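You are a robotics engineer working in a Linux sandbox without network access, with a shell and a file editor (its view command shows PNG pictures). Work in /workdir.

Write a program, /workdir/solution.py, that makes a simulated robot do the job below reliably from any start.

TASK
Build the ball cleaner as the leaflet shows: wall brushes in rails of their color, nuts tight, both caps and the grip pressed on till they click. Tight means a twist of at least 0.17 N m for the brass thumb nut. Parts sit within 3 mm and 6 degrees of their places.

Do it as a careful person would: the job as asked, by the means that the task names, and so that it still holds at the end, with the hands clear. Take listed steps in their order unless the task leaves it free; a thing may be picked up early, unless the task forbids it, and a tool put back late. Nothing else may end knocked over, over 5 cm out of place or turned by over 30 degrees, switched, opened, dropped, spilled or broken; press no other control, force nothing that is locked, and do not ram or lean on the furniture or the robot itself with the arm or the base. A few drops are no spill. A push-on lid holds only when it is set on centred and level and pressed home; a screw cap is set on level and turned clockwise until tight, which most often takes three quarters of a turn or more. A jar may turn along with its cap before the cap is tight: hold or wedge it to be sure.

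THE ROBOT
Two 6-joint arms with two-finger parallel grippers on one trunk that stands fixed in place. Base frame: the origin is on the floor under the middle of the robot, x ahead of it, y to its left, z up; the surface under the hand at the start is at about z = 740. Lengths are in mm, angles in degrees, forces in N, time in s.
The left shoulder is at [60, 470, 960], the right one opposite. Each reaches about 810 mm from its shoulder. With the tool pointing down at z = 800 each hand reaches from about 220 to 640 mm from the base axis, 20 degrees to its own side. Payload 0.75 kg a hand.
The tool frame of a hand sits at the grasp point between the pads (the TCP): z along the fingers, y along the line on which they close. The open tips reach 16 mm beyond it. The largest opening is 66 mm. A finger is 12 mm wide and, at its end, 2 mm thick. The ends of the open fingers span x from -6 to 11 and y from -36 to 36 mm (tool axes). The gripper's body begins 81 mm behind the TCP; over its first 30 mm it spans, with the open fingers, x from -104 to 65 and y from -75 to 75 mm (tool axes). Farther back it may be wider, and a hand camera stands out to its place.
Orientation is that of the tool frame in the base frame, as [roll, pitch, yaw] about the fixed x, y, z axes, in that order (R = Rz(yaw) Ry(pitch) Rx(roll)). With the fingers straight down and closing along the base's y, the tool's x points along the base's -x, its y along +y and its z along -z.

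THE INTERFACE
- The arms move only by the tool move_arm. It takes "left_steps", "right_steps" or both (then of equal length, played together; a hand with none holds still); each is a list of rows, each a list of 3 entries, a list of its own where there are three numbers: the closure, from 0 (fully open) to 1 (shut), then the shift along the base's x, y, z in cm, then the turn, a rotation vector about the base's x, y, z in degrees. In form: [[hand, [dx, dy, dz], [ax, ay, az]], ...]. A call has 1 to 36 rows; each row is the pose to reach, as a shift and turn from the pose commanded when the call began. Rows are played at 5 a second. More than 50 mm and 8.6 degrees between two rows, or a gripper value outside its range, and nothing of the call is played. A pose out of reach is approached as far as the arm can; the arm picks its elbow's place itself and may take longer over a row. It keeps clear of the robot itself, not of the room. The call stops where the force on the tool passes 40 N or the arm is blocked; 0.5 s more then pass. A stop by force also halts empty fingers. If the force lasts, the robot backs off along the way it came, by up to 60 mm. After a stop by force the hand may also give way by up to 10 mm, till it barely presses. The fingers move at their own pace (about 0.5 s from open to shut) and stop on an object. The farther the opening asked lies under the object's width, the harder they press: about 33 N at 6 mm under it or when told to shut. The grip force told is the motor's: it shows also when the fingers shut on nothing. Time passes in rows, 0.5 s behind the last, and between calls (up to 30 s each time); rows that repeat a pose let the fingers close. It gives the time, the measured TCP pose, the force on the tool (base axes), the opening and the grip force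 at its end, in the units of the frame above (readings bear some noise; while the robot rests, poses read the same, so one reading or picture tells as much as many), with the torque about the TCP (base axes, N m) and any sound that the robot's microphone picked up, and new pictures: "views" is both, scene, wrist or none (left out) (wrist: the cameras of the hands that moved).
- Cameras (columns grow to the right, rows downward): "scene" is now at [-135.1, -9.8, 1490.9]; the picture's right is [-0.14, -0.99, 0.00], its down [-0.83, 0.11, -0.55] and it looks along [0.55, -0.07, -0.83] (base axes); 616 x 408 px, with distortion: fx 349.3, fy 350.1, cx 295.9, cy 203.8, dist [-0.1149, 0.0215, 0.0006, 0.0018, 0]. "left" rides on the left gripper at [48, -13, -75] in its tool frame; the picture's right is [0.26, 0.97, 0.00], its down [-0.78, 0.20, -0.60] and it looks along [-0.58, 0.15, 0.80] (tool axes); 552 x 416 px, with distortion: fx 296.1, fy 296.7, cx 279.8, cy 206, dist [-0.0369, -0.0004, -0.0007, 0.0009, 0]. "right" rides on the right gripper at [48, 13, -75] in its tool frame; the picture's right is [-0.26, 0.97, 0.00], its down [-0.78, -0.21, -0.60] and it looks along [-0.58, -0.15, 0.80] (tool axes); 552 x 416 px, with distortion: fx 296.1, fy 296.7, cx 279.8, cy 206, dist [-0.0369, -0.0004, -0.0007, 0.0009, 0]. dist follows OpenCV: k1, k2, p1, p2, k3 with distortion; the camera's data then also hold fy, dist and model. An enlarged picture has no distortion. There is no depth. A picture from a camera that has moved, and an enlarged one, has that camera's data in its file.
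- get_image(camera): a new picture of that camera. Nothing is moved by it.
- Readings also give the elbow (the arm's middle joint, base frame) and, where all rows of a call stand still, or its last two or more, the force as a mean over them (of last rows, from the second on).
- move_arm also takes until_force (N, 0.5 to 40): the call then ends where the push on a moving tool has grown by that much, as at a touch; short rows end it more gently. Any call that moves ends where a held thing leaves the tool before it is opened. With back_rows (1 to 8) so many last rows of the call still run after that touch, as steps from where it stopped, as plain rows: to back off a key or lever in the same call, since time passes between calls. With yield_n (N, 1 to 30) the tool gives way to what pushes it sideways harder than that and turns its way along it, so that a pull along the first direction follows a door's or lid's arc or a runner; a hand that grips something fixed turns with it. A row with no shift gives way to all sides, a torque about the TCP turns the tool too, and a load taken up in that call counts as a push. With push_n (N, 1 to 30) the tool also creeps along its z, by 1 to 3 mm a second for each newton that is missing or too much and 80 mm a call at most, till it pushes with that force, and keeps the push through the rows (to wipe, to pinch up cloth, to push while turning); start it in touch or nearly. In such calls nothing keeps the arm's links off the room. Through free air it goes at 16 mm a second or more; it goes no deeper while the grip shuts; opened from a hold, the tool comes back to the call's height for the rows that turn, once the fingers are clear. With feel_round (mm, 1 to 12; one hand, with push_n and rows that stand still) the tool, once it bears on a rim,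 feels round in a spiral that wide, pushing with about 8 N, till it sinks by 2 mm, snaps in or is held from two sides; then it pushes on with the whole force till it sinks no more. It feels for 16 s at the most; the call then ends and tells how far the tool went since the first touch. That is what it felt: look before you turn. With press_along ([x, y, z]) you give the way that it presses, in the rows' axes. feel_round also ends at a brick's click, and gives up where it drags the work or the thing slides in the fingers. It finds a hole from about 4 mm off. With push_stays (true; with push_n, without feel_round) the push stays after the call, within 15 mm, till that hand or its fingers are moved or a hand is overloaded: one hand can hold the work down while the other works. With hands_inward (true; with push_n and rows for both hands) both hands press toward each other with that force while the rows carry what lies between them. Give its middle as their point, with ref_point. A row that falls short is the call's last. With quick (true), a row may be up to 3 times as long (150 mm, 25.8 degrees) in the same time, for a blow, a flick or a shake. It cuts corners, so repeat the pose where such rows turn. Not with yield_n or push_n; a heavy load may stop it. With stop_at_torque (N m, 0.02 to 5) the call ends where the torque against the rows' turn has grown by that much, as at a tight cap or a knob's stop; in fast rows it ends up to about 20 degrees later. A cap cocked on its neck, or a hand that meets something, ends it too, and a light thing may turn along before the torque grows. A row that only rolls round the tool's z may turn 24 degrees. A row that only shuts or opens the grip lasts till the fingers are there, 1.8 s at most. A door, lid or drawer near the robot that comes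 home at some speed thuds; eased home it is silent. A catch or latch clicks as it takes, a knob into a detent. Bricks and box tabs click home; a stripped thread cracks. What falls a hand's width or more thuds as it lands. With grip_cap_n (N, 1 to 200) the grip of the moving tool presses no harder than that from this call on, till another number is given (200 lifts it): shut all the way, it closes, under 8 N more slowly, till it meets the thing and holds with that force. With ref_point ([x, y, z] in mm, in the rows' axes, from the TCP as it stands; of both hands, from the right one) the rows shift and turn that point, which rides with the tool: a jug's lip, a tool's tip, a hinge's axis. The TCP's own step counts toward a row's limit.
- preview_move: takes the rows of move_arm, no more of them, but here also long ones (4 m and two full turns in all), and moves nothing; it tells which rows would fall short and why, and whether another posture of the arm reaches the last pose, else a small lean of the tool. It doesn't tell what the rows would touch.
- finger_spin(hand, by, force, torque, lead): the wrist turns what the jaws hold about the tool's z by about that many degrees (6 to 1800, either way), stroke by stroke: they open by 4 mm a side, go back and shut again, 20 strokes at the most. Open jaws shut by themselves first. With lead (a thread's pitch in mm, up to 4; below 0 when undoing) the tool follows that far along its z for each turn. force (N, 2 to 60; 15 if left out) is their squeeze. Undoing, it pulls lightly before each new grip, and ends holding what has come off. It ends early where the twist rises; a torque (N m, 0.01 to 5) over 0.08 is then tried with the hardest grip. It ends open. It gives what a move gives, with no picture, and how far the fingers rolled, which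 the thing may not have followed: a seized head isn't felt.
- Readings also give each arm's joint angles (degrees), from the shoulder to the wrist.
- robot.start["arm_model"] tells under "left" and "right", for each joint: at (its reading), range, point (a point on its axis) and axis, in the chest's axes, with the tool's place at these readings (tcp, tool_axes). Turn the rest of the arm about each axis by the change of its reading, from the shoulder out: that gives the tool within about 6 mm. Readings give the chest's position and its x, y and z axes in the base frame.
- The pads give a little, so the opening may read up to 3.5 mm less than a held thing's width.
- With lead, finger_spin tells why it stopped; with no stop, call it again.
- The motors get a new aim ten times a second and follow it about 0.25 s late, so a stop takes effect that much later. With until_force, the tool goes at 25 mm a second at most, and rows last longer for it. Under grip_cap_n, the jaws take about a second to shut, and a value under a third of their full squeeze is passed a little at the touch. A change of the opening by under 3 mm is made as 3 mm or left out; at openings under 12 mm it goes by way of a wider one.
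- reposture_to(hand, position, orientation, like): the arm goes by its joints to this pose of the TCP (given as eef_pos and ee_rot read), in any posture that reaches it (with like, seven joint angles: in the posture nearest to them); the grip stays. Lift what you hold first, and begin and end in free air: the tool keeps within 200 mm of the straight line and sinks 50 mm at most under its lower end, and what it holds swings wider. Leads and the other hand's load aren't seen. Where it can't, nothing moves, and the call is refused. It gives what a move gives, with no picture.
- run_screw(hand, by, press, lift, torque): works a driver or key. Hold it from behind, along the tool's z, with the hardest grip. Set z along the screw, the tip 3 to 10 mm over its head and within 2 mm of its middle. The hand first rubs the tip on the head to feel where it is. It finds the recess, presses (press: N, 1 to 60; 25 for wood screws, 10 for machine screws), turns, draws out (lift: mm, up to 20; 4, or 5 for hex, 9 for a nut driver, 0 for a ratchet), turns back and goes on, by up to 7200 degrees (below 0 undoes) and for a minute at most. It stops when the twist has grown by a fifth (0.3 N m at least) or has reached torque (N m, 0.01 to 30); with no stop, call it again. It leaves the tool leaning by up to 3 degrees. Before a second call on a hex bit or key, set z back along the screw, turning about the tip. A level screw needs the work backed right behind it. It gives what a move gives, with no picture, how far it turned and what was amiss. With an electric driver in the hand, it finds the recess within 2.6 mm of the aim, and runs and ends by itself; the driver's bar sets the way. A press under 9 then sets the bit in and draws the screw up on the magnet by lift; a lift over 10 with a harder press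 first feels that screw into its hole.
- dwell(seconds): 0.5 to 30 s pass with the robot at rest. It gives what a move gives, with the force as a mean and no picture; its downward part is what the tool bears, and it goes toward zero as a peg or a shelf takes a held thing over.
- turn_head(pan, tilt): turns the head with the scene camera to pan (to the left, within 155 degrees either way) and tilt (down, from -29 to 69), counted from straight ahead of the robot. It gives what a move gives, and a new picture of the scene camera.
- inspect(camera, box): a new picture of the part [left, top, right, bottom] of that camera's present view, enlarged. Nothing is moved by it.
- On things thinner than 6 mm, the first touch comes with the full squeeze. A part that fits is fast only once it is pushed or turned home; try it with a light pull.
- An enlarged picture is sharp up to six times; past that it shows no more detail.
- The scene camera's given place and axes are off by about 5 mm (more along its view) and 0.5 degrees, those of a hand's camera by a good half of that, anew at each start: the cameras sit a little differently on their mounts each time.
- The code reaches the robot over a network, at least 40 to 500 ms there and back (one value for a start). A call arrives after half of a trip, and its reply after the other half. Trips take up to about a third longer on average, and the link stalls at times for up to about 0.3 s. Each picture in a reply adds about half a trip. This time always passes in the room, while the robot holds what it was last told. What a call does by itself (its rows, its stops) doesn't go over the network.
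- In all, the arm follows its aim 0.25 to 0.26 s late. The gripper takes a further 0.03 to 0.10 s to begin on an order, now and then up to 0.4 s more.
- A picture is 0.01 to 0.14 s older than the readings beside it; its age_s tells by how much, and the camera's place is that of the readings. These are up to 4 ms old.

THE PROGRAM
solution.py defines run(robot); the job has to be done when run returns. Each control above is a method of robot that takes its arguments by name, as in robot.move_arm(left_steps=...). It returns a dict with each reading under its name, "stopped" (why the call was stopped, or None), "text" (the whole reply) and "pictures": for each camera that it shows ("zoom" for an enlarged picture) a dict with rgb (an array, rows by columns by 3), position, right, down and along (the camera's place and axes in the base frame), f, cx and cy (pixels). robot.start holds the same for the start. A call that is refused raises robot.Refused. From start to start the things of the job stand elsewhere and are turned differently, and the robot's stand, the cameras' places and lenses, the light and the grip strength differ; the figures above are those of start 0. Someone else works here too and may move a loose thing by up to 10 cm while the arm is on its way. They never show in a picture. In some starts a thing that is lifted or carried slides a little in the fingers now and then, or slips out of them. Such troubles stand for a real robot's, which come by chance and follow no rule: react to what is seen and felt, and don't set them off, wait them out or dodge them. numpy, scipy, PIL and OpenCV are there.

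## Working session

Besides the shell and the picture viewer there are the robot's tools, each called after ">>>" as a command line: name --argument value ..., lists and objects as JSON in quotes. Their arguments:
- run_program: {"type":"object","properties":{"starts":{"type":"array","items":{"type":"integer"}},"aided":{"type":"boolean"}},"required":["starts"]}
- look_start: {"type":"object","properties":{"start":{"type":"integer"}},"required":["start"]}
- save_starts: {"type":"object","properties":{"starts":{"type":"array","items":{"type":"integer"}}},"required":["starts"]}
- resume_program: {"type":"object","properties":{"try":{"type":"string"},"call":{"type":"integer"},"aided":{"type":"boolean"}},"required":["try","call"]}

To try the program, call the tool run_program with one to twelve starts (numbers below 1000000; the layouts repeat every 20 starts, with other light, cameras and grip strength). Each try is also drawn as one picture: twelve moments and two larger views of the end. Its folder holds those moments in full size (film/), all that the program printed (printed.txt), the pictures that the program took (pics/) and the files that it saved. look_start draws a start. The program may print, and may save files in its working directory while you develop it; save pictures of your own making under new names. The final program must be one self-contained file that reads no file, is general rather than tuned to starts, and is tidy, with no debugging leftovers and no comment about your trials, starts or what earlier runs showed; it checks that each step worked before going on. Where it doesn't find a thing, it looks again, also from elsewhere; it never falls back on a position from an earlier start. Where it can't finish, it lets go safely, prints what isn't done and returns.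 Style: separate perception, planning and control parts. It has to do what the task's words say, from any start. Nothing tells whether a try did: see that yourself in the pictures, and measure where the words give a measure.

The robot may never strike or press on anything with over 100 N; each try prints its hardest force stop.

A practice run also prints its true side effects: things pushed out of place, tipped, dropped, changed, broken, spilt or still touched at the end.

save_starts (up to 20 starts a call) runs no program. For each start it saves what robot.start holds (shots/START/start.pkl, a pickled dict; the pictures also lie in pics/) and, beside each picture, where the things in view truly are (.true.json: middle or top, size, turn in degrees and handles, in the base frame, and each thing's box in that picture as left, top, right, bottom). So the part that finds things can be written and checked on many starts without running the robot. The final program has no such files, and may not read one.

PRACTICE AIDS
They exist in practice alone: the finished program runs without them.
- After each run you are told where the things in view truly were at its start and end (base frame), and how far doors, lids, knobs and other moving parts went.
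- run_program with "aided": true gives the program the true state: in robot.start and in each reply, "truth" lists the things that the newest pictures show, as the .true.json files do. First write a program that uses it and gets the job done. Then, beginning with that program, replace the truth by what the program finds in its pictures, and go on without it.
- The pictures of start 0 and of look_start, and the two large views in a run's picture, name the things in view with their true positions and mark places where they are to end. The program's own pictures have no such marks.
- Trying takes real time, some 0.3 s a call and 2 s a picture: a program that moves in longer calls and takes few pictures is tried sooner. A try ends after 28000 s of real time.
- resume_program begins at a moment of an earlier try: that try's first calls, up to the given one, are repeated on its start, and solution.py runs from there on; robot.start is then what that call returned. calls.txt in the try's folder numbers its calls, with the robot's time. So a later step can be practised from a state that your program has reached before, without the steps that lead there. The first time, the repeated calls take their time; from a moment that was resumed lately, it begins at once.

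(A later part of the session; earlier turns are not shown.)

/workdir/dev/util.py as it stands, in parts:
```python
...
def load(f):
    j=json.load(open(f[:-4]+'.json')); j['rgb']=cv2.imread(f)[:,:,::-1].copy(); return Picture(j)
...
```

```bash
cd /workdir; cat src/g_skills.py src/h_job.py; cat dev/harness.py dev/common.py dev/x4.py
```

```text
# =============================================================================
# Control: moves that are guided by pictures
# =============================================================================

# Sideways offsets at which a part is tried on its seat, one after another.
PROBES = [(0, 0), (0, 0), (0, 0)] + [polar(0.8 + 0.1 * i, 137.5 * i) for i in range(7)]


class Skills:
    """Carrying, taking, setting in, pressing and screwing, on top of the arms and the scene."""

    def __init__(self, body, scene):
        self.body, self.scene = body, scene

    def held(self, arm):
        return next((thing for thing in self.scene.things if thing.parent is arm.tool), None)

    def outline(self, arm):
        """Points of the fingertips and of what they hold, in the tool's frame."""
        tips = np.array([(3, side * (arm.width / 2 + 3), 17) for side in (-1, 1)])
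        part = self.held(arm)
        return tips if part is None else np.vstack([tips, apply(inverse(arm.tool.pose), part.corners)])

    def raised(self, arm, goal, lowest):
        """A pose over `goal` with all of the hand's load above a height, drawn in to stay in reach."""
        goal = lifted(goal, max(0, lowest - apply(goal, self.outline(arm))[:, 2].min()))
        while arm.stretch(goal) > arm.REACH:
            inward = (arm.shoulder - apply(goal, (0, 0, -200))) * (1, 1, 0)
            goal = pose(3 * inward / np.linalg.norm(inward)) @ goal
        return goal

    def route(self, arm, goal):
        """Postures that take the hand up, over all that stands on its way, and down to a pose."""
        end = arm.posture(goal)
        if end is None:
            raise Mishap(f"the {arm.side} arm cannot reach {goal[:3, 3].round()}")
        swept = np.vstack([apply(arm.tool_at(joints), self.outline(arm))
                           for joints in np.linspace(arm.joints, end, 20)])
        top = self.scene.table.pose[2, 3]
        for thing in self.scene.things:
            corners = thing.corners
            near = np.all((swept > corners.min(0) - 45)[:, :2] & (swept < corners.max(0) + 45)[:, :2], axis=1)
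            if near.any() and thing.parent is not arm.tool:
                top = max(top, corners[:, 2].max())
        rise = arm.line(self.raised(arm, arm.tool.pose, top + 22))
        sink = arm.line(self.raised(arm, goal, top + 22), end)[::-1]
        return rise + list(np.linspace(rise[-1], sink[0], 16)[1:-1]) + sink

    def parking(self, arms):
        """Ways to the side of the table for those of some arms that are not there."""
        goals = {arm: hand_pose((340, arm.sign * 540, 960)) for arm in arms}
        return {arm: self.route(arm, goal) for arm, goal in goals.items()
                if np.linalg.norm((arm.tool.pose - goal)[:3, 3]) > 60}

    def move(self, ways, speed=32, **options):
        """Follows ways, and checks that nothing stopped the arms and that they still hold their loads."""
        stopped = self.body.follow(ways, speed, **options)["stopped"] if ways else None
        for arm in ways:
            part = self.held(arm)
            if part is not None and arm.width < part.grasp.width - 6:
                raise Mishap(f"the {part.name} slipped out of the fingers")
        if stopped:
            raise Mishap(f"a move was stopped: {stopped}")

    def park(self):
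        self.move(self.parking(self.body.arms))

    def travel(self, arm, goal):
        """Takes a hand to a pose, with the other one out of its way."""
        ways = self.parking([other for other in self.body.arms if other is not arm])
        if arm.sign * goal[1, 3] < 120:
            self.move(ways)
            ways = {}
        self.move({arm: self.route(arm, goal), **ways})

    def miss(self, arm, goal):
        """How far the fingertips or what they hold are from where a tool pose would put them."""
        points = self.outline(arm)
        return apply(goal, points) - apply(arm.tool.pose, points)

    def settle(self, arm, goal, within=1.0, tries=3):
        """Goes straight to a pose and trims until the hand is level with it within some mm."""
        for _ in range(tries):
            if np.linalg.norm(self.miss(arm, goal) * (1, 1, 0.4), axis=1).max() < within:
                return
            self.move({arm: arm.line(goal)}, 12)

    def rise(self, arm, height):
        self.move({arm: arm.line(self.raised(arm, lifted(arm.tool.pose, height), 0))}, 12)

    def look(self, arm, *things):
        """Measures things, and first what they stand on; large loads are seen from the head as well."""
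        shots, load = [self.scene.hand_shot(arm)], self.held(arm)
        if load in things and np.ptp(load.corners, axis=0).max() > 140:
            shots.append(self.scene.zoom(np.vstack([thing.corners for thing in things if isinstance(thing, Thing)])))
        things = [thing for thing in things if isinstance(thing, Thing)]
        order = list(dict.fromkeys([thing.root for thing in things] + things))
        seen = [{thing: self.scene.measure(shot, thing) for thing in order} for shot in shots]
        for thing in things:
            if not any(view[thing] for view in seen) and any(view[thing] is False for view in seen):
                raise Mishap(f"the {thing.name} is not where it was")

    def pinch(self, arm, thing, grasp):
        """Shuts the fingers on a thing."""
        arm.opening = grasp.opening
        above = min(thing.model.high[2] - grasp.spot[2], 14) + 12
        self.travel(arm, lifted(thing.pose @ grasp.tool, above + 25))
        self.look(arm, thing)
        self.settle(arm, lifted(thing.pose @ grasp.tool, above), 2.0)
        self.look(arm, thing)
        self.settle(arm, thing.pose @ grasp.tool, 1.2)
        self.body.grip({arm: 0})
        thing.root.loosen(standing(1.5, 0.5))
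        if abs(arm.width + 1.3 - grasp.width) > 4:
            raise Mishap(f"the fingers missed the {thing.name}")

    def take(self, arm, part, grasp):
        """Takes a part and lifts it straight up, off what holds it."""
        self.pinch(arm, part, grasp)
        part.ride_on(arm.tool)
        to_part = adjoint(grasp.frame)
        part.grasp, part.doubt = grasp, to_part @ spread(3, 0.3, 3, 1, 6, 2) @ to_part.T
        part.loosen(to_part @ spread(0.7, 3, 0.7, 3, 1.5, 3 if grasp.flat else 1) @ to_part.T)
        off = pose_twist(inverse(grasp.frame) @ grasp.tool @ part.local @ grasp.frame)
        fixed = [1, 3, 5] if grasp.flat else [1, 3]
        part.constrain(adjoint(inverse(grasp.frame))[fixed], -off[fixed], [0.25, 0.7, 1.0][:len(fixed)])
        self.rise(arm, 28)
        self.look(arm, part)

    def lower(self, arm, part, place, aside):
        """Lowers a held part toward its seat in short steps, so that it never bears hard on anything."""
        while True:
            height = max(place.height_of(part) - 10, place.leave - 4)
            self.move({arm: arm.line(place.tool_for(part, height, aside))}, 5, free=False)
            if place.height_of(part) > height + 3.5 or height == place.leave - 4:
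                return place.height_of(part)

    def insert(self, arm, part, place):
        """Brings a held part over its seat and down into it; where it catches, it is lifted and tried anew."""
        self.travel(arm, place.tool_for(part, place.entry + 22))
        part.loosen(0.03 * part.doubt)
        self.look(arm, place.base, part)
        height = place.entry
        for aside in PROBES:
            self.settle(arm, place.tool_for(part, height + 7), 1.5, 2)
            self.look(arm, place.base, part)
            self.settle(arm, place.tool_for(part, height + 3, aside), 0.6)
            height = min(self.lower(arm, part, place, aside), place.entry + 3)
            if height < place.leave + 2.5:
                return
            part.loosen(0.03 * part.doubt)
        raise Mishap(f"the {part.name} does not go in")

    def press(self, arm, goal):
        """Pushes straight down toward a pose, harder and harder; tells whether it clicked."""
        clicks, posture = self.body.clicks, arm.line(goal)[-1]
        for force in (12, 20, 27, 34):
            aim = posture + arm.straining((0, 0, -force))
            stopped = self.body.play({arm: [*np.linspace(arm.aim, aim, 5)[1:], aim]})["stopped"]
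            if stopped or self.body.clicks > clicks:
                break
        self.body.play({arm: np.linspace(arm.aim, arm.joints, 5)[1:]})
        return self.body.clicks > clicks

    def screw(self, arm):
        """Runs a held nut down its stud; tells whether it got tight."""
        for _ in range(5):
            reply = self.body.call("finger_spin", hand=arm.side, by=1080, force=15, torque=0.25, lead=1.0)
            arm.aim, arm.opening = arm.joints + arm.slack(), arm.width
            if reply["stopped"] or "tight" in reply["text"] or "twist" in reply["text"]:
                return True
        return False

    def release(self, arm, part, place):
        """Lets go of a part, backs off, and measures how it sits."""
        self.body.grip({arm: min(OPEN, part.grasp.width + 8)})
        part.put(place.base, place.seat, spread(0.7, 0.7, 2, 1, 1, 2 if part.period else 0.01))
        part.doubt = spread(2, 2, 5, 3, 3, 5 if part.period else 0.01)
        part.root.loosen(standing(0.7, 0.3))
        self.rise(arm, part.model.high[2] - part.grasp.spot[2] + 25)
        self.look(arm, part)

    def drag(self, arm, tub, grasp, goal):
        """Slides the tub over the table by its wall."""
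        self.pinch(arm, tub, grasp)
        tool = goal @ grasp.tool
        self.move({arm: arm.line(tool)}, 14, free=False)
        for _ in range(3):
            if np.linalg.norm((arm.tool.pose - tool)[:2, 3]) > 8:
                lag = 0.9 * (arm.aim - arm.joints)
                self.body.play({arm: [joints + lag for joints in arm.paced(arm.line(tool), 8)]})
        self.body.play({arm: np.linspace(arm.aim, arm.joints, 5)[1:]})
        moved = inverse(tub.parent.pose) @ arm.tool.pose @ inverse(grasp.tool)
        tub.put(tub.parent, upright(*moved[:2, 3], 0, yaw_of(moved)), standing(8, 6))
        self.body.grip({arm: grasp.opening})
        self.rise(arm, 40)
        self.look(arm, tub)


# =============================================================================
# The job: the leaflet's steps, each checked and tried again where needed
# =============================================================================


class Job:
    TRIES = 5

    def __init__(self, robot):
        belief = Belief()
        self.body = Body(robot, belief)
        self.scene = Scene(self.body, belief)
        self.planner = Planner(self.body.arms, self.scene)
        self.skills = Skills(self.body, self.scene)
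        self.left_to_do = list(LEAFLET)

    def look_round(self):
        """Finds the kit, with the arms out of the way."""
        for arm in self.body.arms:
            self.scene.calibrate(arm, Picture(self.body.robot.start["pictures"][arm.side]))
        self.skills.park()
        for pan, tilt in ((0, 46), (12, 52), (-12, 52)):
            self.scene.turn_head(pan, tilt)
            missing = self.scene.survey()
            if not missing:
                return
        raise Halt("cannot find: " + ", ".join(missing))

    def find_again(self, thing):
        """Makes sure where a thing is, and looks for it if it is gone from its place."""
        self.skills.park()
        shot = self.scene.zoom(thing.corners, 160)
        if self.scene.measure(shot, thing) or self.scene.rediscover(shot, thing, 130):
            return
        raise Halt(f"cannot find the {thing.name}")

    def fetch_tub(self):
        """Draws the tub to where both hands reach all of it from above."""
        tub, goal = self.scene.named("tub")[0], self.scene.table.pose @ WORKPLACE
        self.skills.drag(self.body.left, tub, GRASPS["tub"][0][1], goal)

    def fit(self, part, step):
        """One try at a step; tells whether the part is now in its seat."""
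        arm, grasp, place = self.planner.plan(part, step)
        self.skills.take(arm, part, grasp)
        self.skills.insert(arm, part, place)
        if place.base is self.scene.table:
            self.skills.release(arm, part, place)
            return False
        if step.finish == "pressed" and not self.skills.press(arm, place.tool_for(part, 0)):
            print(f"no click from the {part.name}")
        if step.finish == "screwed" and not self.skills.screw(arm):
            print("a nut did not get tight")
        self.skills.release(arm, part, place)
        return True

    def do(self, step):
        tub = self.scene.named("tub")[0]
        loose = [part for part in self.scene.named(step.part) if not part.rides_on(tub)]
        part = max(loose, key=lambda part: part.pose[0, 3])
        for _ in range(self.TRIES):
            if self.fit(part, step):
                return

    def build(self):
        self.look_round()
        self.fetch_tub()
        while self.left_to_do:
            self.do(self.left_to_do[0])
            self.left_to_do.pop(0)
        self.skills.park()


def run(robot):
    Job(robot).build()
# ---- development harness ----
import pickle, os, sys, time as _time, json, traceback
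np.set_printoptions(precision=2, suppress=True, linewidth=170)
LOG = []
class Recorder:
    def __init__(s, robot):
        s._r = robot; s.start = robot.start; s.Refused = robot.Refused; s.n = 0; s.time = robot.start.get('time'); s.truth = robot.start.get('truth')
    def __getattr__(s, name):
        def f(**kw):
            r = getattr(s._r, name)(**kw); s.n += 1; s.time = r.get('time', s.time); s.truth = r.get('truth', s.truth)
            LOG.append(dict(n=s.n, name=name, args=kw, reply={k: ({c: {a: b for a, b in p.items() if a != 'rgb'} for c, p in v.items()} if k == 'pictures' else v) for k, v in r.items()}))
            extra = [l for l in r['text'].splitlines() if not l.startswith(('time', 'left_', 'right_', 'chest', 'head', 'left joints', 'right joints'))]
            if name not in ('inspect', 'get_image', 'turn_head') and (extra or r['stopped']): say('   >>', name, r['stopped'], '||', ' | '.join(extra)[:500])
            return r
        return f
REC = None
_out = []
def say(*a):
    _out.append(f"[{REC.n} {REC.time}] " + ' '.join(str(x) for x in a))
def overlay(pic, members, T, bl, col, im=None, scale=2):
    if im is None: im = cv2.resize(np.ascontiguousarray(pic.rgb[:, :, ::-1]), None, fx=scale, fy=scale, interpolation=cv2.INTER_CUBIC)
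    o = Outline(pic, members, T, bl, limit=1500)
    if len(o):
        for u, v in pic.project(apply(T, o.points)):
            cv2.circle(im, (int(((u + .5) * scale - .5) * 4), int(((v + .5) * scale - .5) * 4)), 4, col, -1, cv2.LINE_AA, 2)
    return im
_match = Scene.match
_ims = {}
FITS = []
def match(self, shot, frame, members, blockers, doubt=None):
    least = GOOD_SHARE; t0 = _time.process_time()
    prior = frame.seen_from(shot.camera)[0]
    f = _match(self, shot, frame, members, blockers, doubt)
    name = getattr(frame, 'name', 'fingers'); cam = 'scene' if shot.camera is self.head else [a.side for a in self.body.arms if a.camera is shot.camera][0]
    tw = pose_twist(inverse(prior) @ f.pose)
    say(f"  fit {cam} {name}{'+' if len(members) > 1 else ''} share {f.share:.2f} n {f.count} twist {tw.round(1)} {_time.process_time() - t0:.1f}s", '' if f.share >= least else 'REJECTED')
    key = f"{REC.n:03d}_{cam}"
    im = overlay(shot.picture, members, f.pose, blockers, ((255, 0, 255) if len(members) > 1 else (0, 255, 255)) if f.share >= least else (0, 0, 255), _ims.get(key))
    _ims.clear(); _ims[key] = im
    cv2.imwrite(f"o_{key}.jpg", im, [cv2.IMWRITE_JPEG_QUALITY, 88])
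    FITS.append(dict(n=REC.n, cam=cam, name=name, pose=f.pose, cov=f.cov, share=f.share, joints={a.side: a.joints for a in self.body.arms}, aim={a.side: a.aim for a in self.body.arms}, width={a.side: a.width for a in self.body.arms}, world=frame.pose, campose=shot.camera.pose, group=len(members)))
    return f
Scene.match = match
def truth_pose(t):
    yaw = t['yaw'] + 90; c = np.array(t['centre'], float); n = t['name']
    name = {'ball cleaner tub': 'tub', 'round floor brush': 'floor brush', 'paddle rotor': 'rotor', 'teal bushing': 'bushing', 'ball cleaner lid': 'lid', 'crank arm': 'crank', 'brass thumb nut': 'nut', 'green port cap': 'port cap', 'black shaft cap': 'shaft cap', 'red crank grip': 'grip'}.get(n, n)
    if 'grip' in n: name = 'grip'
    if name not in KINDS: return None, None
    m = KINDS[name].model; mid = (m.low + m.high) / 2
    if name == 'rotor': mid = np.array([-10.2, 0, 44])
    T = upright(0, 0, 0, yaw); T[:3, 3] = c - apply(T, mid)
    return name, T
def dev_run(robot, main):
    global REC
    REC = Recorder(robot)
    try: main(REC)
    except BaseException as e:
        say('EXC', traceback.format_exc()[-1500:]); print(traceback.format_exc()[-600:])
    finally:
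        pickle.dump(dict(log=LOG, fits=FITS, start={k: v for k, v in robot.start.items() if k != 'pictures'}), open('log.pkl', 'wb'))
        open('say.txt', 'w').write('\n'.join(_out) + '\n')
_follow = Body.follow
def follow(self, ways, speed=32, free=True, **o):
    r = _follow(self, ways, speed, free, **o)
    for a, w in ways.items():
        say(f"move {a.side[0]} by {(a.tool_at(w[-1]) - a.tool_at(w[0]))[:3,3].round(1)} off {(a.tool.pose - a.tool_at(w[-1]))[:3,3].round(1)} Fz {a.force[2]} w {a.width}" + ('' if free else ' C'))
    return r
Body.follow = follow
_grip = Body.grip
def grip(self, openings, **o):
    r = _grip(self, openings, **o)
    for a in openings: say('grip', a.side, a.opening, '->', a.width, a.squeeze, a.force)
    return r
Body.grip = grip
def truths():
    out = []
    for t in REC.truth or []:
        n, T = truth_pose(t)
        if n: out.append((n, T, t))
    return out
def say_truth(scene, *names):
    T = truths(); tub = [p for n, p, _ in T if n == 'tub']
    for n, p, t in T:
        if n in names:
            q = inverse(tub[0]) @ p if tub and n != 'tub' else p
            if n == 'tub' or not tub or np.linalg.norm(q[:2, 3]) < 130: say('   TRUTH', n, q[:3, 3].round(1), round(yaw_of(q), 1), {k: v for k, v in t.items() if k not in ('name', 'centre', 'yaw', 'box', 'camera')})
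_lower = Skills.lower
def lower(self, arm, part, place, aside):
    say('  before lower', pose_twist(inverse(place.pose) @ part.pose).round(1), 'aside', np.round(aside, 1))
    h = _lower(self, arm, part, place, aside)
    say('  LOWERED', part.name, pose_twist(inverse(place.pose) @ part.pose).round(1), 'F', arm.force)
    return h
Skills.lower = lower
_take = Skills.take
def take(self, arm, part, grasp):
    say('===== TAKE', part.name, arm.side, np.round(grasp.spot), grasp.yaw, grasp.lean)
    _take(self, arm, part, grasp); say('  in hand', pose_twist(grasp.tool @ part.local).round(1))
Skills.take = take
_release = Skills.release
def release(self, arm, part, place):
    try: _release(self, arm, part, place)
    finally:
        say('  RELEASED', part.name, pose_twist(inverse(place.seat) @ part.local).round(1)); say_truth(self.scene, part.name, 'rotor' if place.base is not part.root else '')
Skills.release = release
_play = Body.play
PRESSING = []
def play(self, tracks, **o):
    r = _play(self, tracks, **o)
    if PRESSING:
        a, goal = PRESSING[0]; say('  press', pose_twist(inverse(goal) @ a.tool.pose).round(1), 'F', a.force, 'T', a.torque, 'w', a.width)
    return r
Body.play = play
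_press = Skills.press
def press(self, arm, goal):
    PRESSING.append((arm, goal))
    try: return _press(self, arm, goal)
    finally: PRESSING.clear()
Skills.press = press
def checkpoint(name, job):
    body, scene = job.body, job.scene; ov = scene.overview; owners = scene.belief.owners
    snap = dict(n=REC.n + OFFSET, cov=scene.belief.cov, white=scene.white, overview={k: v for k, v in vars(ov).items() if k in ('focal', 'centre', 'dist', 'read', 'size')},
        owners=[dict(kind=type(o).__name__, name=getattr(o, 'name', None), local=getattr(o, 'local', None), parent=owners.index(o.parent) if getattr(o, 'parent', None) else None, errors=getattr(o, 'errors', None),
                     extra={k: (tuple(v) if k == 'grasp' and v is not None else v) for k, v in vars(o).items() if k not in ('belief', 'parent', 'local', 'slot', 'name', 'model', 'period', 'chain', 'joints', 'errors', '_pose')}) for o in owners],
        arms=[dict(aim=a.aim, opening=a.opening, chain=dict(vars(a.chain))) for a in body.arms])
    pickle.dump(snap, open(f'ck_{snap["n"]:03d}_{name.replace(" ", "_")}.pkl', 'wb'))
    say('CHECKPOINT', name, 'call', snap['n'])
OFFSET = 0
def restore(robot, path):
    global OFFSET
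    snap = pickle.load(open(path, 'rb')); OFFSET = snap['n']
    st0 = pickle.load(open('/workdir/shots/0/start.pkl', 'rb'))
    robot.start = {**st0, **{k: v for k, v in robot.start.items() if k != 'pictures'}}
    job = Job(robot); body, scene = job.body, job.scene; belief = scene.belief
    for o in snap['owners'][len(belief.owners):]: scene.add(o['name'], None, np.eye(4), np.eye(6))
    for a, d in zip(body.arms, snap['arms']): vars(a.chain).update(d['chain']); a.read(robot.start); a.aim, a.opening = d['aim'], d['opening']
    for o, d in zip(belief.owners, snap['owners']):
        if d['kind'] == 'Linkage': o.errors = d['errors']; o._pose = None
        else:
            o.local = d['local']; o.parent = belief.owners[d['parent']] if d['parent'] is not None else None; vars(o).update(d['extra'])
            if getattr(o, 'grasp', None) is not None: o.grasp = Grasp(*o.grasp)
    belief.cov = snap['cov']; scene.white = snap['white']; scene.overview = Picture.__new__(Picture); vars(scene.overview).update(snap['overview'])
    return job
def layout(robot):
    d = [np.abs(np.array(pickle.load(open(f'/workdir/shots/{i}/start.pkl', 'rb'))['left_eef_pos']) - robot.start['left_eef_pos']).sum() for i in range(20)]
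    return int(np.argmin(d))
def steps(*names):
    return [next(s for s in LEAFLET if s.part == n) for n in names]
def finish(job):
    job.skills.park(); tub = job.scene.named('tub')[0]; job.scene.measure(job.scene.zoom(np.vstack([tub.corners, tub.corners + 50 * UP])), tub); say_truth(job.scene, *KIT)
def run(robot): dev_run(robot, main)
def main(robot):
    k = layout(robot); job = Job(robot); say('layout', k)
    job.look_round(); job.fetch_tub(); tub = job.scene.named('tub')[0]; say('tub', tub.pose[:3, 3], yaw_of(tub.pose)); say_truth(job.scene, 'tub')
    checkpoint('drag', job)
    walls = ['red wall brush', 'blue wall brush'] * 2
    todo = {0: ['seal ring', 'lid', 'near', 'port cap'], 1: ['floor brush', 'rotor', 'seal ring', 'lid', 'bushing', 'crank'], 2: ['floor brush', 'rotor', 'crank', 'shaft cap', 'grip'], 3: walls,
            4: ['seal ring', 'lid', 'nut'], 5: ['seal ring', 'lid', 'port cap', 'near'], 6: walls, 7: ['floor brush', 'rotor', 'crank', 'grip', 'shaft cap']}[k]
    for name in todo:
        if name == 'near': job.fit(min(job.scene.named('nut'), key=lambda p: p.pose[0, 3]), steps('nut')[0])
        else: job.do(steps(name)[0])
        checkpoint(name, job)
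    finish(job)
```

```bash
cd /workdir; ls runs; ls runs/010; for d in runs/010/*2* ; do echo $d; done; f=$(ls -d runs/010/*/ | head -8); for d in $f; do echo "== $d"; grep -E "press|>>|LOWERED (port|shaft|grip)|EXC|Halt|Mishap" $d/say.txt $d/*/say.txt 2>/dev/null | cut -d: -f2- | cut -c1-190 | head -24; done
```

```text
002_start0
003_start0
004_start0
005_start0
006_start0
006_start1
007_start0
007_start1
007_start2
007_start3
007_start4
007_start5
007_start6
007_start7
008_start0
008_start2
009_start0
009_start2
010_start0
010_start1
010_start2
010_start3
010_start4
010_start5
010_start6
010_start7
runs/010/*2*ls: cannot access 'runs/010': No such file or directory
ls: cannot access 'runs/010/*/': No such file or directory
```

```bash
cd /workdir; for k in 0 2 5 7; do d=runs/010_start$k; f=$(find $d -name say.txt); echo "== $f"; grep -E "press|>>|LOWERED (port|shaft|grip)|EXC|Halt|Mishap|TAKE (port|shaft|grip)" $f | cut -c1-200 | head -22; done
```

```text
== runs/010_start0/say.txt
[14 42.7]    >> move_arm None || left hand out of reach, approached as far as the arm can: row 5 (row 5: the arm would meet the robot's body; short by 6.0 mm and 1.0 degrees)
[15 43.9]    >> move_arm None || left hand out of reach, approached as far as the arm can: row 2 (row 2: the arm would meet the robot's body; short by 5.0 mm and 0.0 degrees)
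[16 45.2]    >> move_arm None || left hand out of reach, approached as far as the arm can: row 2 (row 2: the arm would meet the robot's body; short by 5.0 mm and 0.0 degrees)
[92 156.7] ===== TAKE port cap right [0 0 9] 220 0
[110 182.9]   LOWERED port cap [ 0.6  0.9  4.4  0.1  0.1 -0. ] F [-3.6 -6.8  2.8]
[111 184.7]    >> move_arm None || heard: snap
[111 184.7]   press [ 0.9 -0.3 -2.2  0.1 -0.1  0.2] F [ 2.7  3.1 25.3] T [-0.07  0.11  0.  ] w 56.6
[112 186.6]   press [ 1.5 -0.7  3.7  0.   0.3 -0.2] F [ 1.  -1.3 35.5] T [ 0.16 -0.26  0.11] w 55.3
[113 187.9]    >> move_arm stopped in row 3 (right hand): the force on the tool passed its limit at 43 N (the readings are from after the stop); the commanded pose is now the measured one || stops so 
[113 187.9]   press [ 1.2 -0.   4.2 -0.   0.3 -0.3] F [1.  4.1 0.6] T [-0.14 -0.28 -0.06] w 55.3
[114 189.7]    >> move_arm None || stops so far: 1, the hardest at 43 N
[114 189.7]   press [ 1.2 -0.6  4.1  0.3  0.3 -0.4] F [-0.2 -0.6  1.7] T [0.14 0.3  0.13] w 55.3
[115 191.3]    >> move_arm None || stops so far: 1, the hardest at 43 N
[116 192.9]    >> move_arm None || stops so far: 1, the hardest at 43 N
[118 198.7]    >> move_arm None || stops so far: 1, the hardest at 43 N
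== runs/010_start2/say.txt
[13 37.8]    >> move_arm None || left hand out of reach, approached as far as the arm can: row 5 (row 5: the arm would meet the robot's body; short by 7.0 mm and 1.0 degrees)
[14 38.8]    >> move_arm None || left hand out of reach, approached as far as the arm can: row 2 (row 2: the arm would meet the robot's body; short by 3.0 mm and 0.0 degrees)
[15 40.0]    >> move_arm None || left hand out of reach, approached as far as the arm can: row 3 (row 3: the arm would meet the robot's body; short by 6.0 mm and 1.0 degrees)
[92 139.7] ===== TAKE shaft cap right [0 0 9] 200 0
[109 162.8]   LOWERED shaft cap [ 0.5  0.3 -0.  -0.1 -0.2 -0.1] F [1.8 3.1 3.9]
[110 164.4]    >> move_arm None || heard: snap
[110 164.4]   press [ 2.  -0.1  3.2 -0.3  0.5  0. ] F [ 2.1  3.  21.3] T [-0.05  0.2   0.02] w 19.5
[111 166.1]   press [ 3.5 -1.1  7.  -0.2  1.   0. ] F [ 5.4  8.2 35.7] T [-0.14  0.06  0.01] w 19.5
[112 167.3]    >> move_arm stopped in row 4 (right hand): the force on the tool passed its limit at 40 N (the readings are from after the stop); the commanded pose is now the measured one || heard: po
[112 167.3]   press [ 2.8 -1.7  6.5  0.   0.6  0.1] F [1.9 3.3 3. ] T [-0.06  0.03  0.01] w 19.5
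[113 168.7]    >> move_arm None || stops so far: 1, the hardest at 40 N
[113 168.7]   press [ 3.2 -0.7  4.6 -0.2  0.9 -0. ] F [-3.  -4.  -2.6] T [ 0.04 -0.05 -0.05] w 19.5
[114 170.1]    >> move_arm None || stops so far: 1, the hardest at 40 N
[115 171.7]    >> move_arm None || stops so far: 1, the hardest at 40 N
[116 171.7] ===== TAKE grip right [ 0  0 22] 200 0
[117 176.4]    >> move_arm None || stops so far: 1, the hardest at 40 N
[119 178.2]    >> move_arm None || stops so far: 1, the hardest at 40 N
[121 180.0]    >> move_arm None || stops so far: 1, the hardest at 40 N
[122 181.0]    >> move_arm None || stops so far: 1, the hardest at 40 N
[123 182.0]    >> move_arm None || stops so far: 1, the hardest at 40 N
[124 183.4]    >> move_arm None || stops so far: 1, the hardest at 40 N
[125 184.8]    >> move_arm None || stops so far: 1, the hardest at 40 N
== runs/010_start5/say.txt
[15 38.8]    >> move_arm None || left hand out of reach, approached as far as the arm can: row 6 (row 6: the arm would meet the robot's body; short by 8.0 mm and 1.0 degrees)
[16 39.7]    >> move_arm None || left hand out of reach, approached as far as the arm can: row 2 (row 2: the arm would meet the robot's body; short by 6.0 mm and 1.0 degrees)
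[17 40.9]    >> move_arm None || left hand out of reach, approached as far as the arm can: row 3 (row 3: the arm would meet the robot's body; short by 5.0 mm and 1.0 degrees)
[79 112.8] ===== TAKE port cap right [0 0 9] 220 0
[97 134.1]   LOWERED port cap [-2.1 -1.5  7.7 -0.1  0.5  0.6] F [ 0.9 -0.2  4.5]
[98 135.6]   press [-1.9 -0.2 -4.7  0.5 -0.6 -0.7] F [ 0.7  4.4 27.9] T [-0.09 -0.02  0.16] w 56.3
[99 137.2]    >> move_arm stopped in row 5 (right hand): the force on the tool passed its limit at 40 N (the readings are from after the stop); the commanded pose is now the measured one || stops so f
[99 137.2]   press [ 0.7  0.4  3.7  0.7  0.1 -0.9] F [1.  2.3 2.7] T [-0.04 -0.01  0.01] w 55.0
[100 138.6]    >> move_arm None || stops so far: 1, the hardest at 40 N
[100 138.6]   press [ 0.3  0.2  2.5  0.7  0.1 -0.8] F [-1.4 -5.7 -2.8] T [ 0.05 -0.02 -0.02] w 55.0
[101 140.0]    >> move_arm None || stops so far: 1, the hardest at 40 N
[102 141.4]    >> move_arm None || stops so far: 1, the hardest at 40 N
[104 145.3]    >> move_arm None || stops so far: 1, the hardest at 40 N
[106 147.0]    >> move_arm None || stops so far: 1, the hardest at 40 N
[107 148.0]    >> move_arm None || stops so far: 1, the hardest at 40 N
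[109 149.6]    >> move_arm None || stops so far: 1, the hardest at 40 N
[110 150.6]    >> move_arm None || stops so far: 1, the hardest at 40 N
[111 152.0]    >> move_arm None || stops so far: 1, the hardest at 40 N
[112 153.4]    >> move_arm None || stops so far: 1, the hardest at 40 N
[114 157.8]    >> move_arm None || stops so far: 1, the hardest at 40 N
[116 159.2]    >> move_arm None || stops so far: 1, the hardest at 40 N
[118 160.3]    >> move_arm None || stops so far: 1, the hardest at 40 N
== runs/010_start7/say.txt
[16 43.4]    >> move_arm None || left hand out of reach, approached as far as the arm can: row 6 (row 6: the arm would meet the robot's body; short by 6.0 mm and 1.0 degrees)
[17 44.5]    >> move_arm None || left hand out of reach, approached as far as the arm can: row 2 (row 2: the arm would meet the robot's body; short by 4.0 mm and 0.0 degrees)
[96 158.5] ===== TAKE grip right [ 0  0 22] 200 0
[118 189.9]   LOWERED grip [-4.   1.4 16.8  0.   0.7  0. ] F [ 1.  -2.1  8.9]
[123 195.9]   LOWERED grip [-1.7  1.1 14.7 -0.1  0.5 -0.1] F [ 1.9 -1.1  9.7]
[126 198.4] EXC Traceback (most recent call last):
    raise Mishap(f"the {thing.name} is not where it was")
<run_path>.Mishap: the grip is not where it was
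```

```bash
cd /workdir; cat dev/p1.py dev/util.py; python3 - <<'E'
import pickle,glob
f=glob.glob('runs/010_start2/**/log.pkl',recursive=True)[0]; print(f)
L=pickle.load(open(f,'rb'))['log']
for e in L:
    if 'heard' in e['reply']: print(e['n'], repr(e['reply']['heard']), repr(e['reply']['stopped']))
print(list(L[112]['reply'].keys())); print(L[12]['reply']['text'])
E
```

```text
exec(open('dev/off.py').read())
class Fake: start=pickle.load(open('shots/0/start.pkl','rb'))
def trial(x,y,yaw,verbose=False):
    job=Job(Fake()); sc=job.scene
    for lay in (LAY,RAY):
        for n,T in lay:
            t=sc.add(n,sc.table,inverse(sc.table.pose)@T,np.eye(6)*1e-4)
    tub=sc.add('tub',sc.table,upright(x,y,0,yaw),np.eye(6)*1e-4)
    out=[]
    for step in LEAFLET:
        part=max([p for p in sc.named(step.part) if not p.rides_on(tub)],key=lambda p:p.pose[0,3])
        while True:
            t=time.time()
            try: arm,g,pl=job.planner.plan(part,step)
            except Halt as e: out.append('FAIL '+step.part); part.put(tub,step.seats[0],np.eye(6)*1e-4); break
            a,b=arm.posture(part.pose@g.tool),arm.posture(lifted(pl.pose@g.tool,pl.leave))
            if verbose: print(f'{part.name:16s} {arm.side} spot {np.round(g.spot)} yaw {g.yaw} lean {g.lean} J7 {a[5]:.0f} {b[5]:.0f} to {pl.pose[:3,3].round()} {yaw_of(pl.seat):.0f}  {time.time()-t:.1f}s')
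            out.append(f'{arm.side[0]}{g.lean}'+('*' if pl.base is sc.table else ''))
            part.put(pl.base,pl.seat,np.eye(6)*1e-4)
            if pl.base is not sc.table: break
    print(x,y,yaw,' '.join(out))
trial(290,-25,3,True)
for a in sys.argv[1:]: trial(*eval(a))
import json,pickle,glob,time,sys,os
np.set_printoptions(precision=2,suppress=True,linewidth=170)
def load(f):
    j=json.load(open(f[:-4]+'.json')); j['rgb']=cv2.imread(f)[:,:,::-1].copy(); return Picture(j)
def draw(pic,items,scale=2,box=None,gamma=0.8):
    im=(255*(pic.rgb[:,:,::-1]/255.)**gamma).astype(np.uint8)
    x0,y0,x1,y1=box or (0,0,*pic.size)
    im=cv2.resize(im[y0:y1,x0:x1],None,fx=scale,fy=scale,interpolation=cv2.INTER_CUBIC)
    for members,T,bl,col in items:
        o=Outline(pic,members,T,bl,limit=3000)
        for u,v in pic.project(apply(T,o.points)):
            cv2.circle(im,(int(((u-x0+.5)*scale-.5)*4),int(((v-y0+.5)*scale-.5)*4)),4,col,-1,cv2.LINE_AA,2)
    return im
def ground(pic,C,uv,z):
    d=pic.rays([uv])[0]@C[:3,:3].T; return C[:3,3]+d*(z-C[2,3])/d[2]
def camcov(Tcb,st,sr):
    A=adjoint(inverse(Tcb)); return A@spread(st,st,st,sr,sr,sr)@A.T
def hand(r,h): return pose(r[h+'_eef_pos'],Rotation.from_euler('xyz',r[h+'_ee_rot'],degrees=True).as_matrix())
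runs/010_start2/log.pkl
110 'snap' None
112 'pop' 'stopped in row 4 (right hand): the force on the tool passed its limit at 40 N (the readings are from after the stop); the commanded pose is now the measured one'
['stopped', 'text', 'time', 'left_eef_pos', 'left_ee_rot', 'left_force', 'left_torque', 'left_grip_width', 'left_gripper_force', 'left_joint angles', 'left_elbow', 'right_eef_pos', 'right_ee_rot', 'right_force', 'right_torque', 'right_grip_width', 'right_gripper_force', 'right_joint angles', 'right_elbow', "right joints allow a turn about the tool's z of", 'chest position', 'chest axes', 'head pan, tilt', 'stops so far', 'truth', 'pictures']
time: 37.8
left_eef_pos: [243.8, -27.4, 820.1]
left_ee_rot: [-178.4, 15.5, 100.9]
left_force: [13.9, 0.2, 1.9]
left_torque: [0.12, -0.22, 0.15]
left_grip_width: 9.0
left_gripper_force: 21.6
left_joint angles: [68.0, 35.6, 0.0, 85.9, 6.5, 43.9, -15.4]
left_elbow: [143.0, 262.9, 1169.0]
left hand out of reach, approached as far as the arm can: row 5 (row 5: the arm would meet the robot's body; short by 7.0 mm and 1.0 degrees)
right_eef_pos: [342.4, -541.7, 971.8]
right_ee_rot: [-179.5, 0.3, -180.0]
right_force: [1.1, -0.3, -0.3]
right_torque: [0.05, 0.03, -0.09]
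right_grip_width: 65.9
right_gripper_force: 0.1
right_joint angles: [-14.0, -10.3, 0.0, 118.6, -0.4, 71.3, -13.9]
right_elbow: [65.1, -470.9, 1266.0]
left joints allow a turn about the tool's z of: [160.0, 0.0]
chest position: [0.4, 0.1, 960.2]
chest axes: [[1.0, 0.0, -0.0003], [0.0, 1.0, -0.0001], [0.0003, 0.0001, 1.0]]
head pan, tilt: [0.1, 45.9]
```

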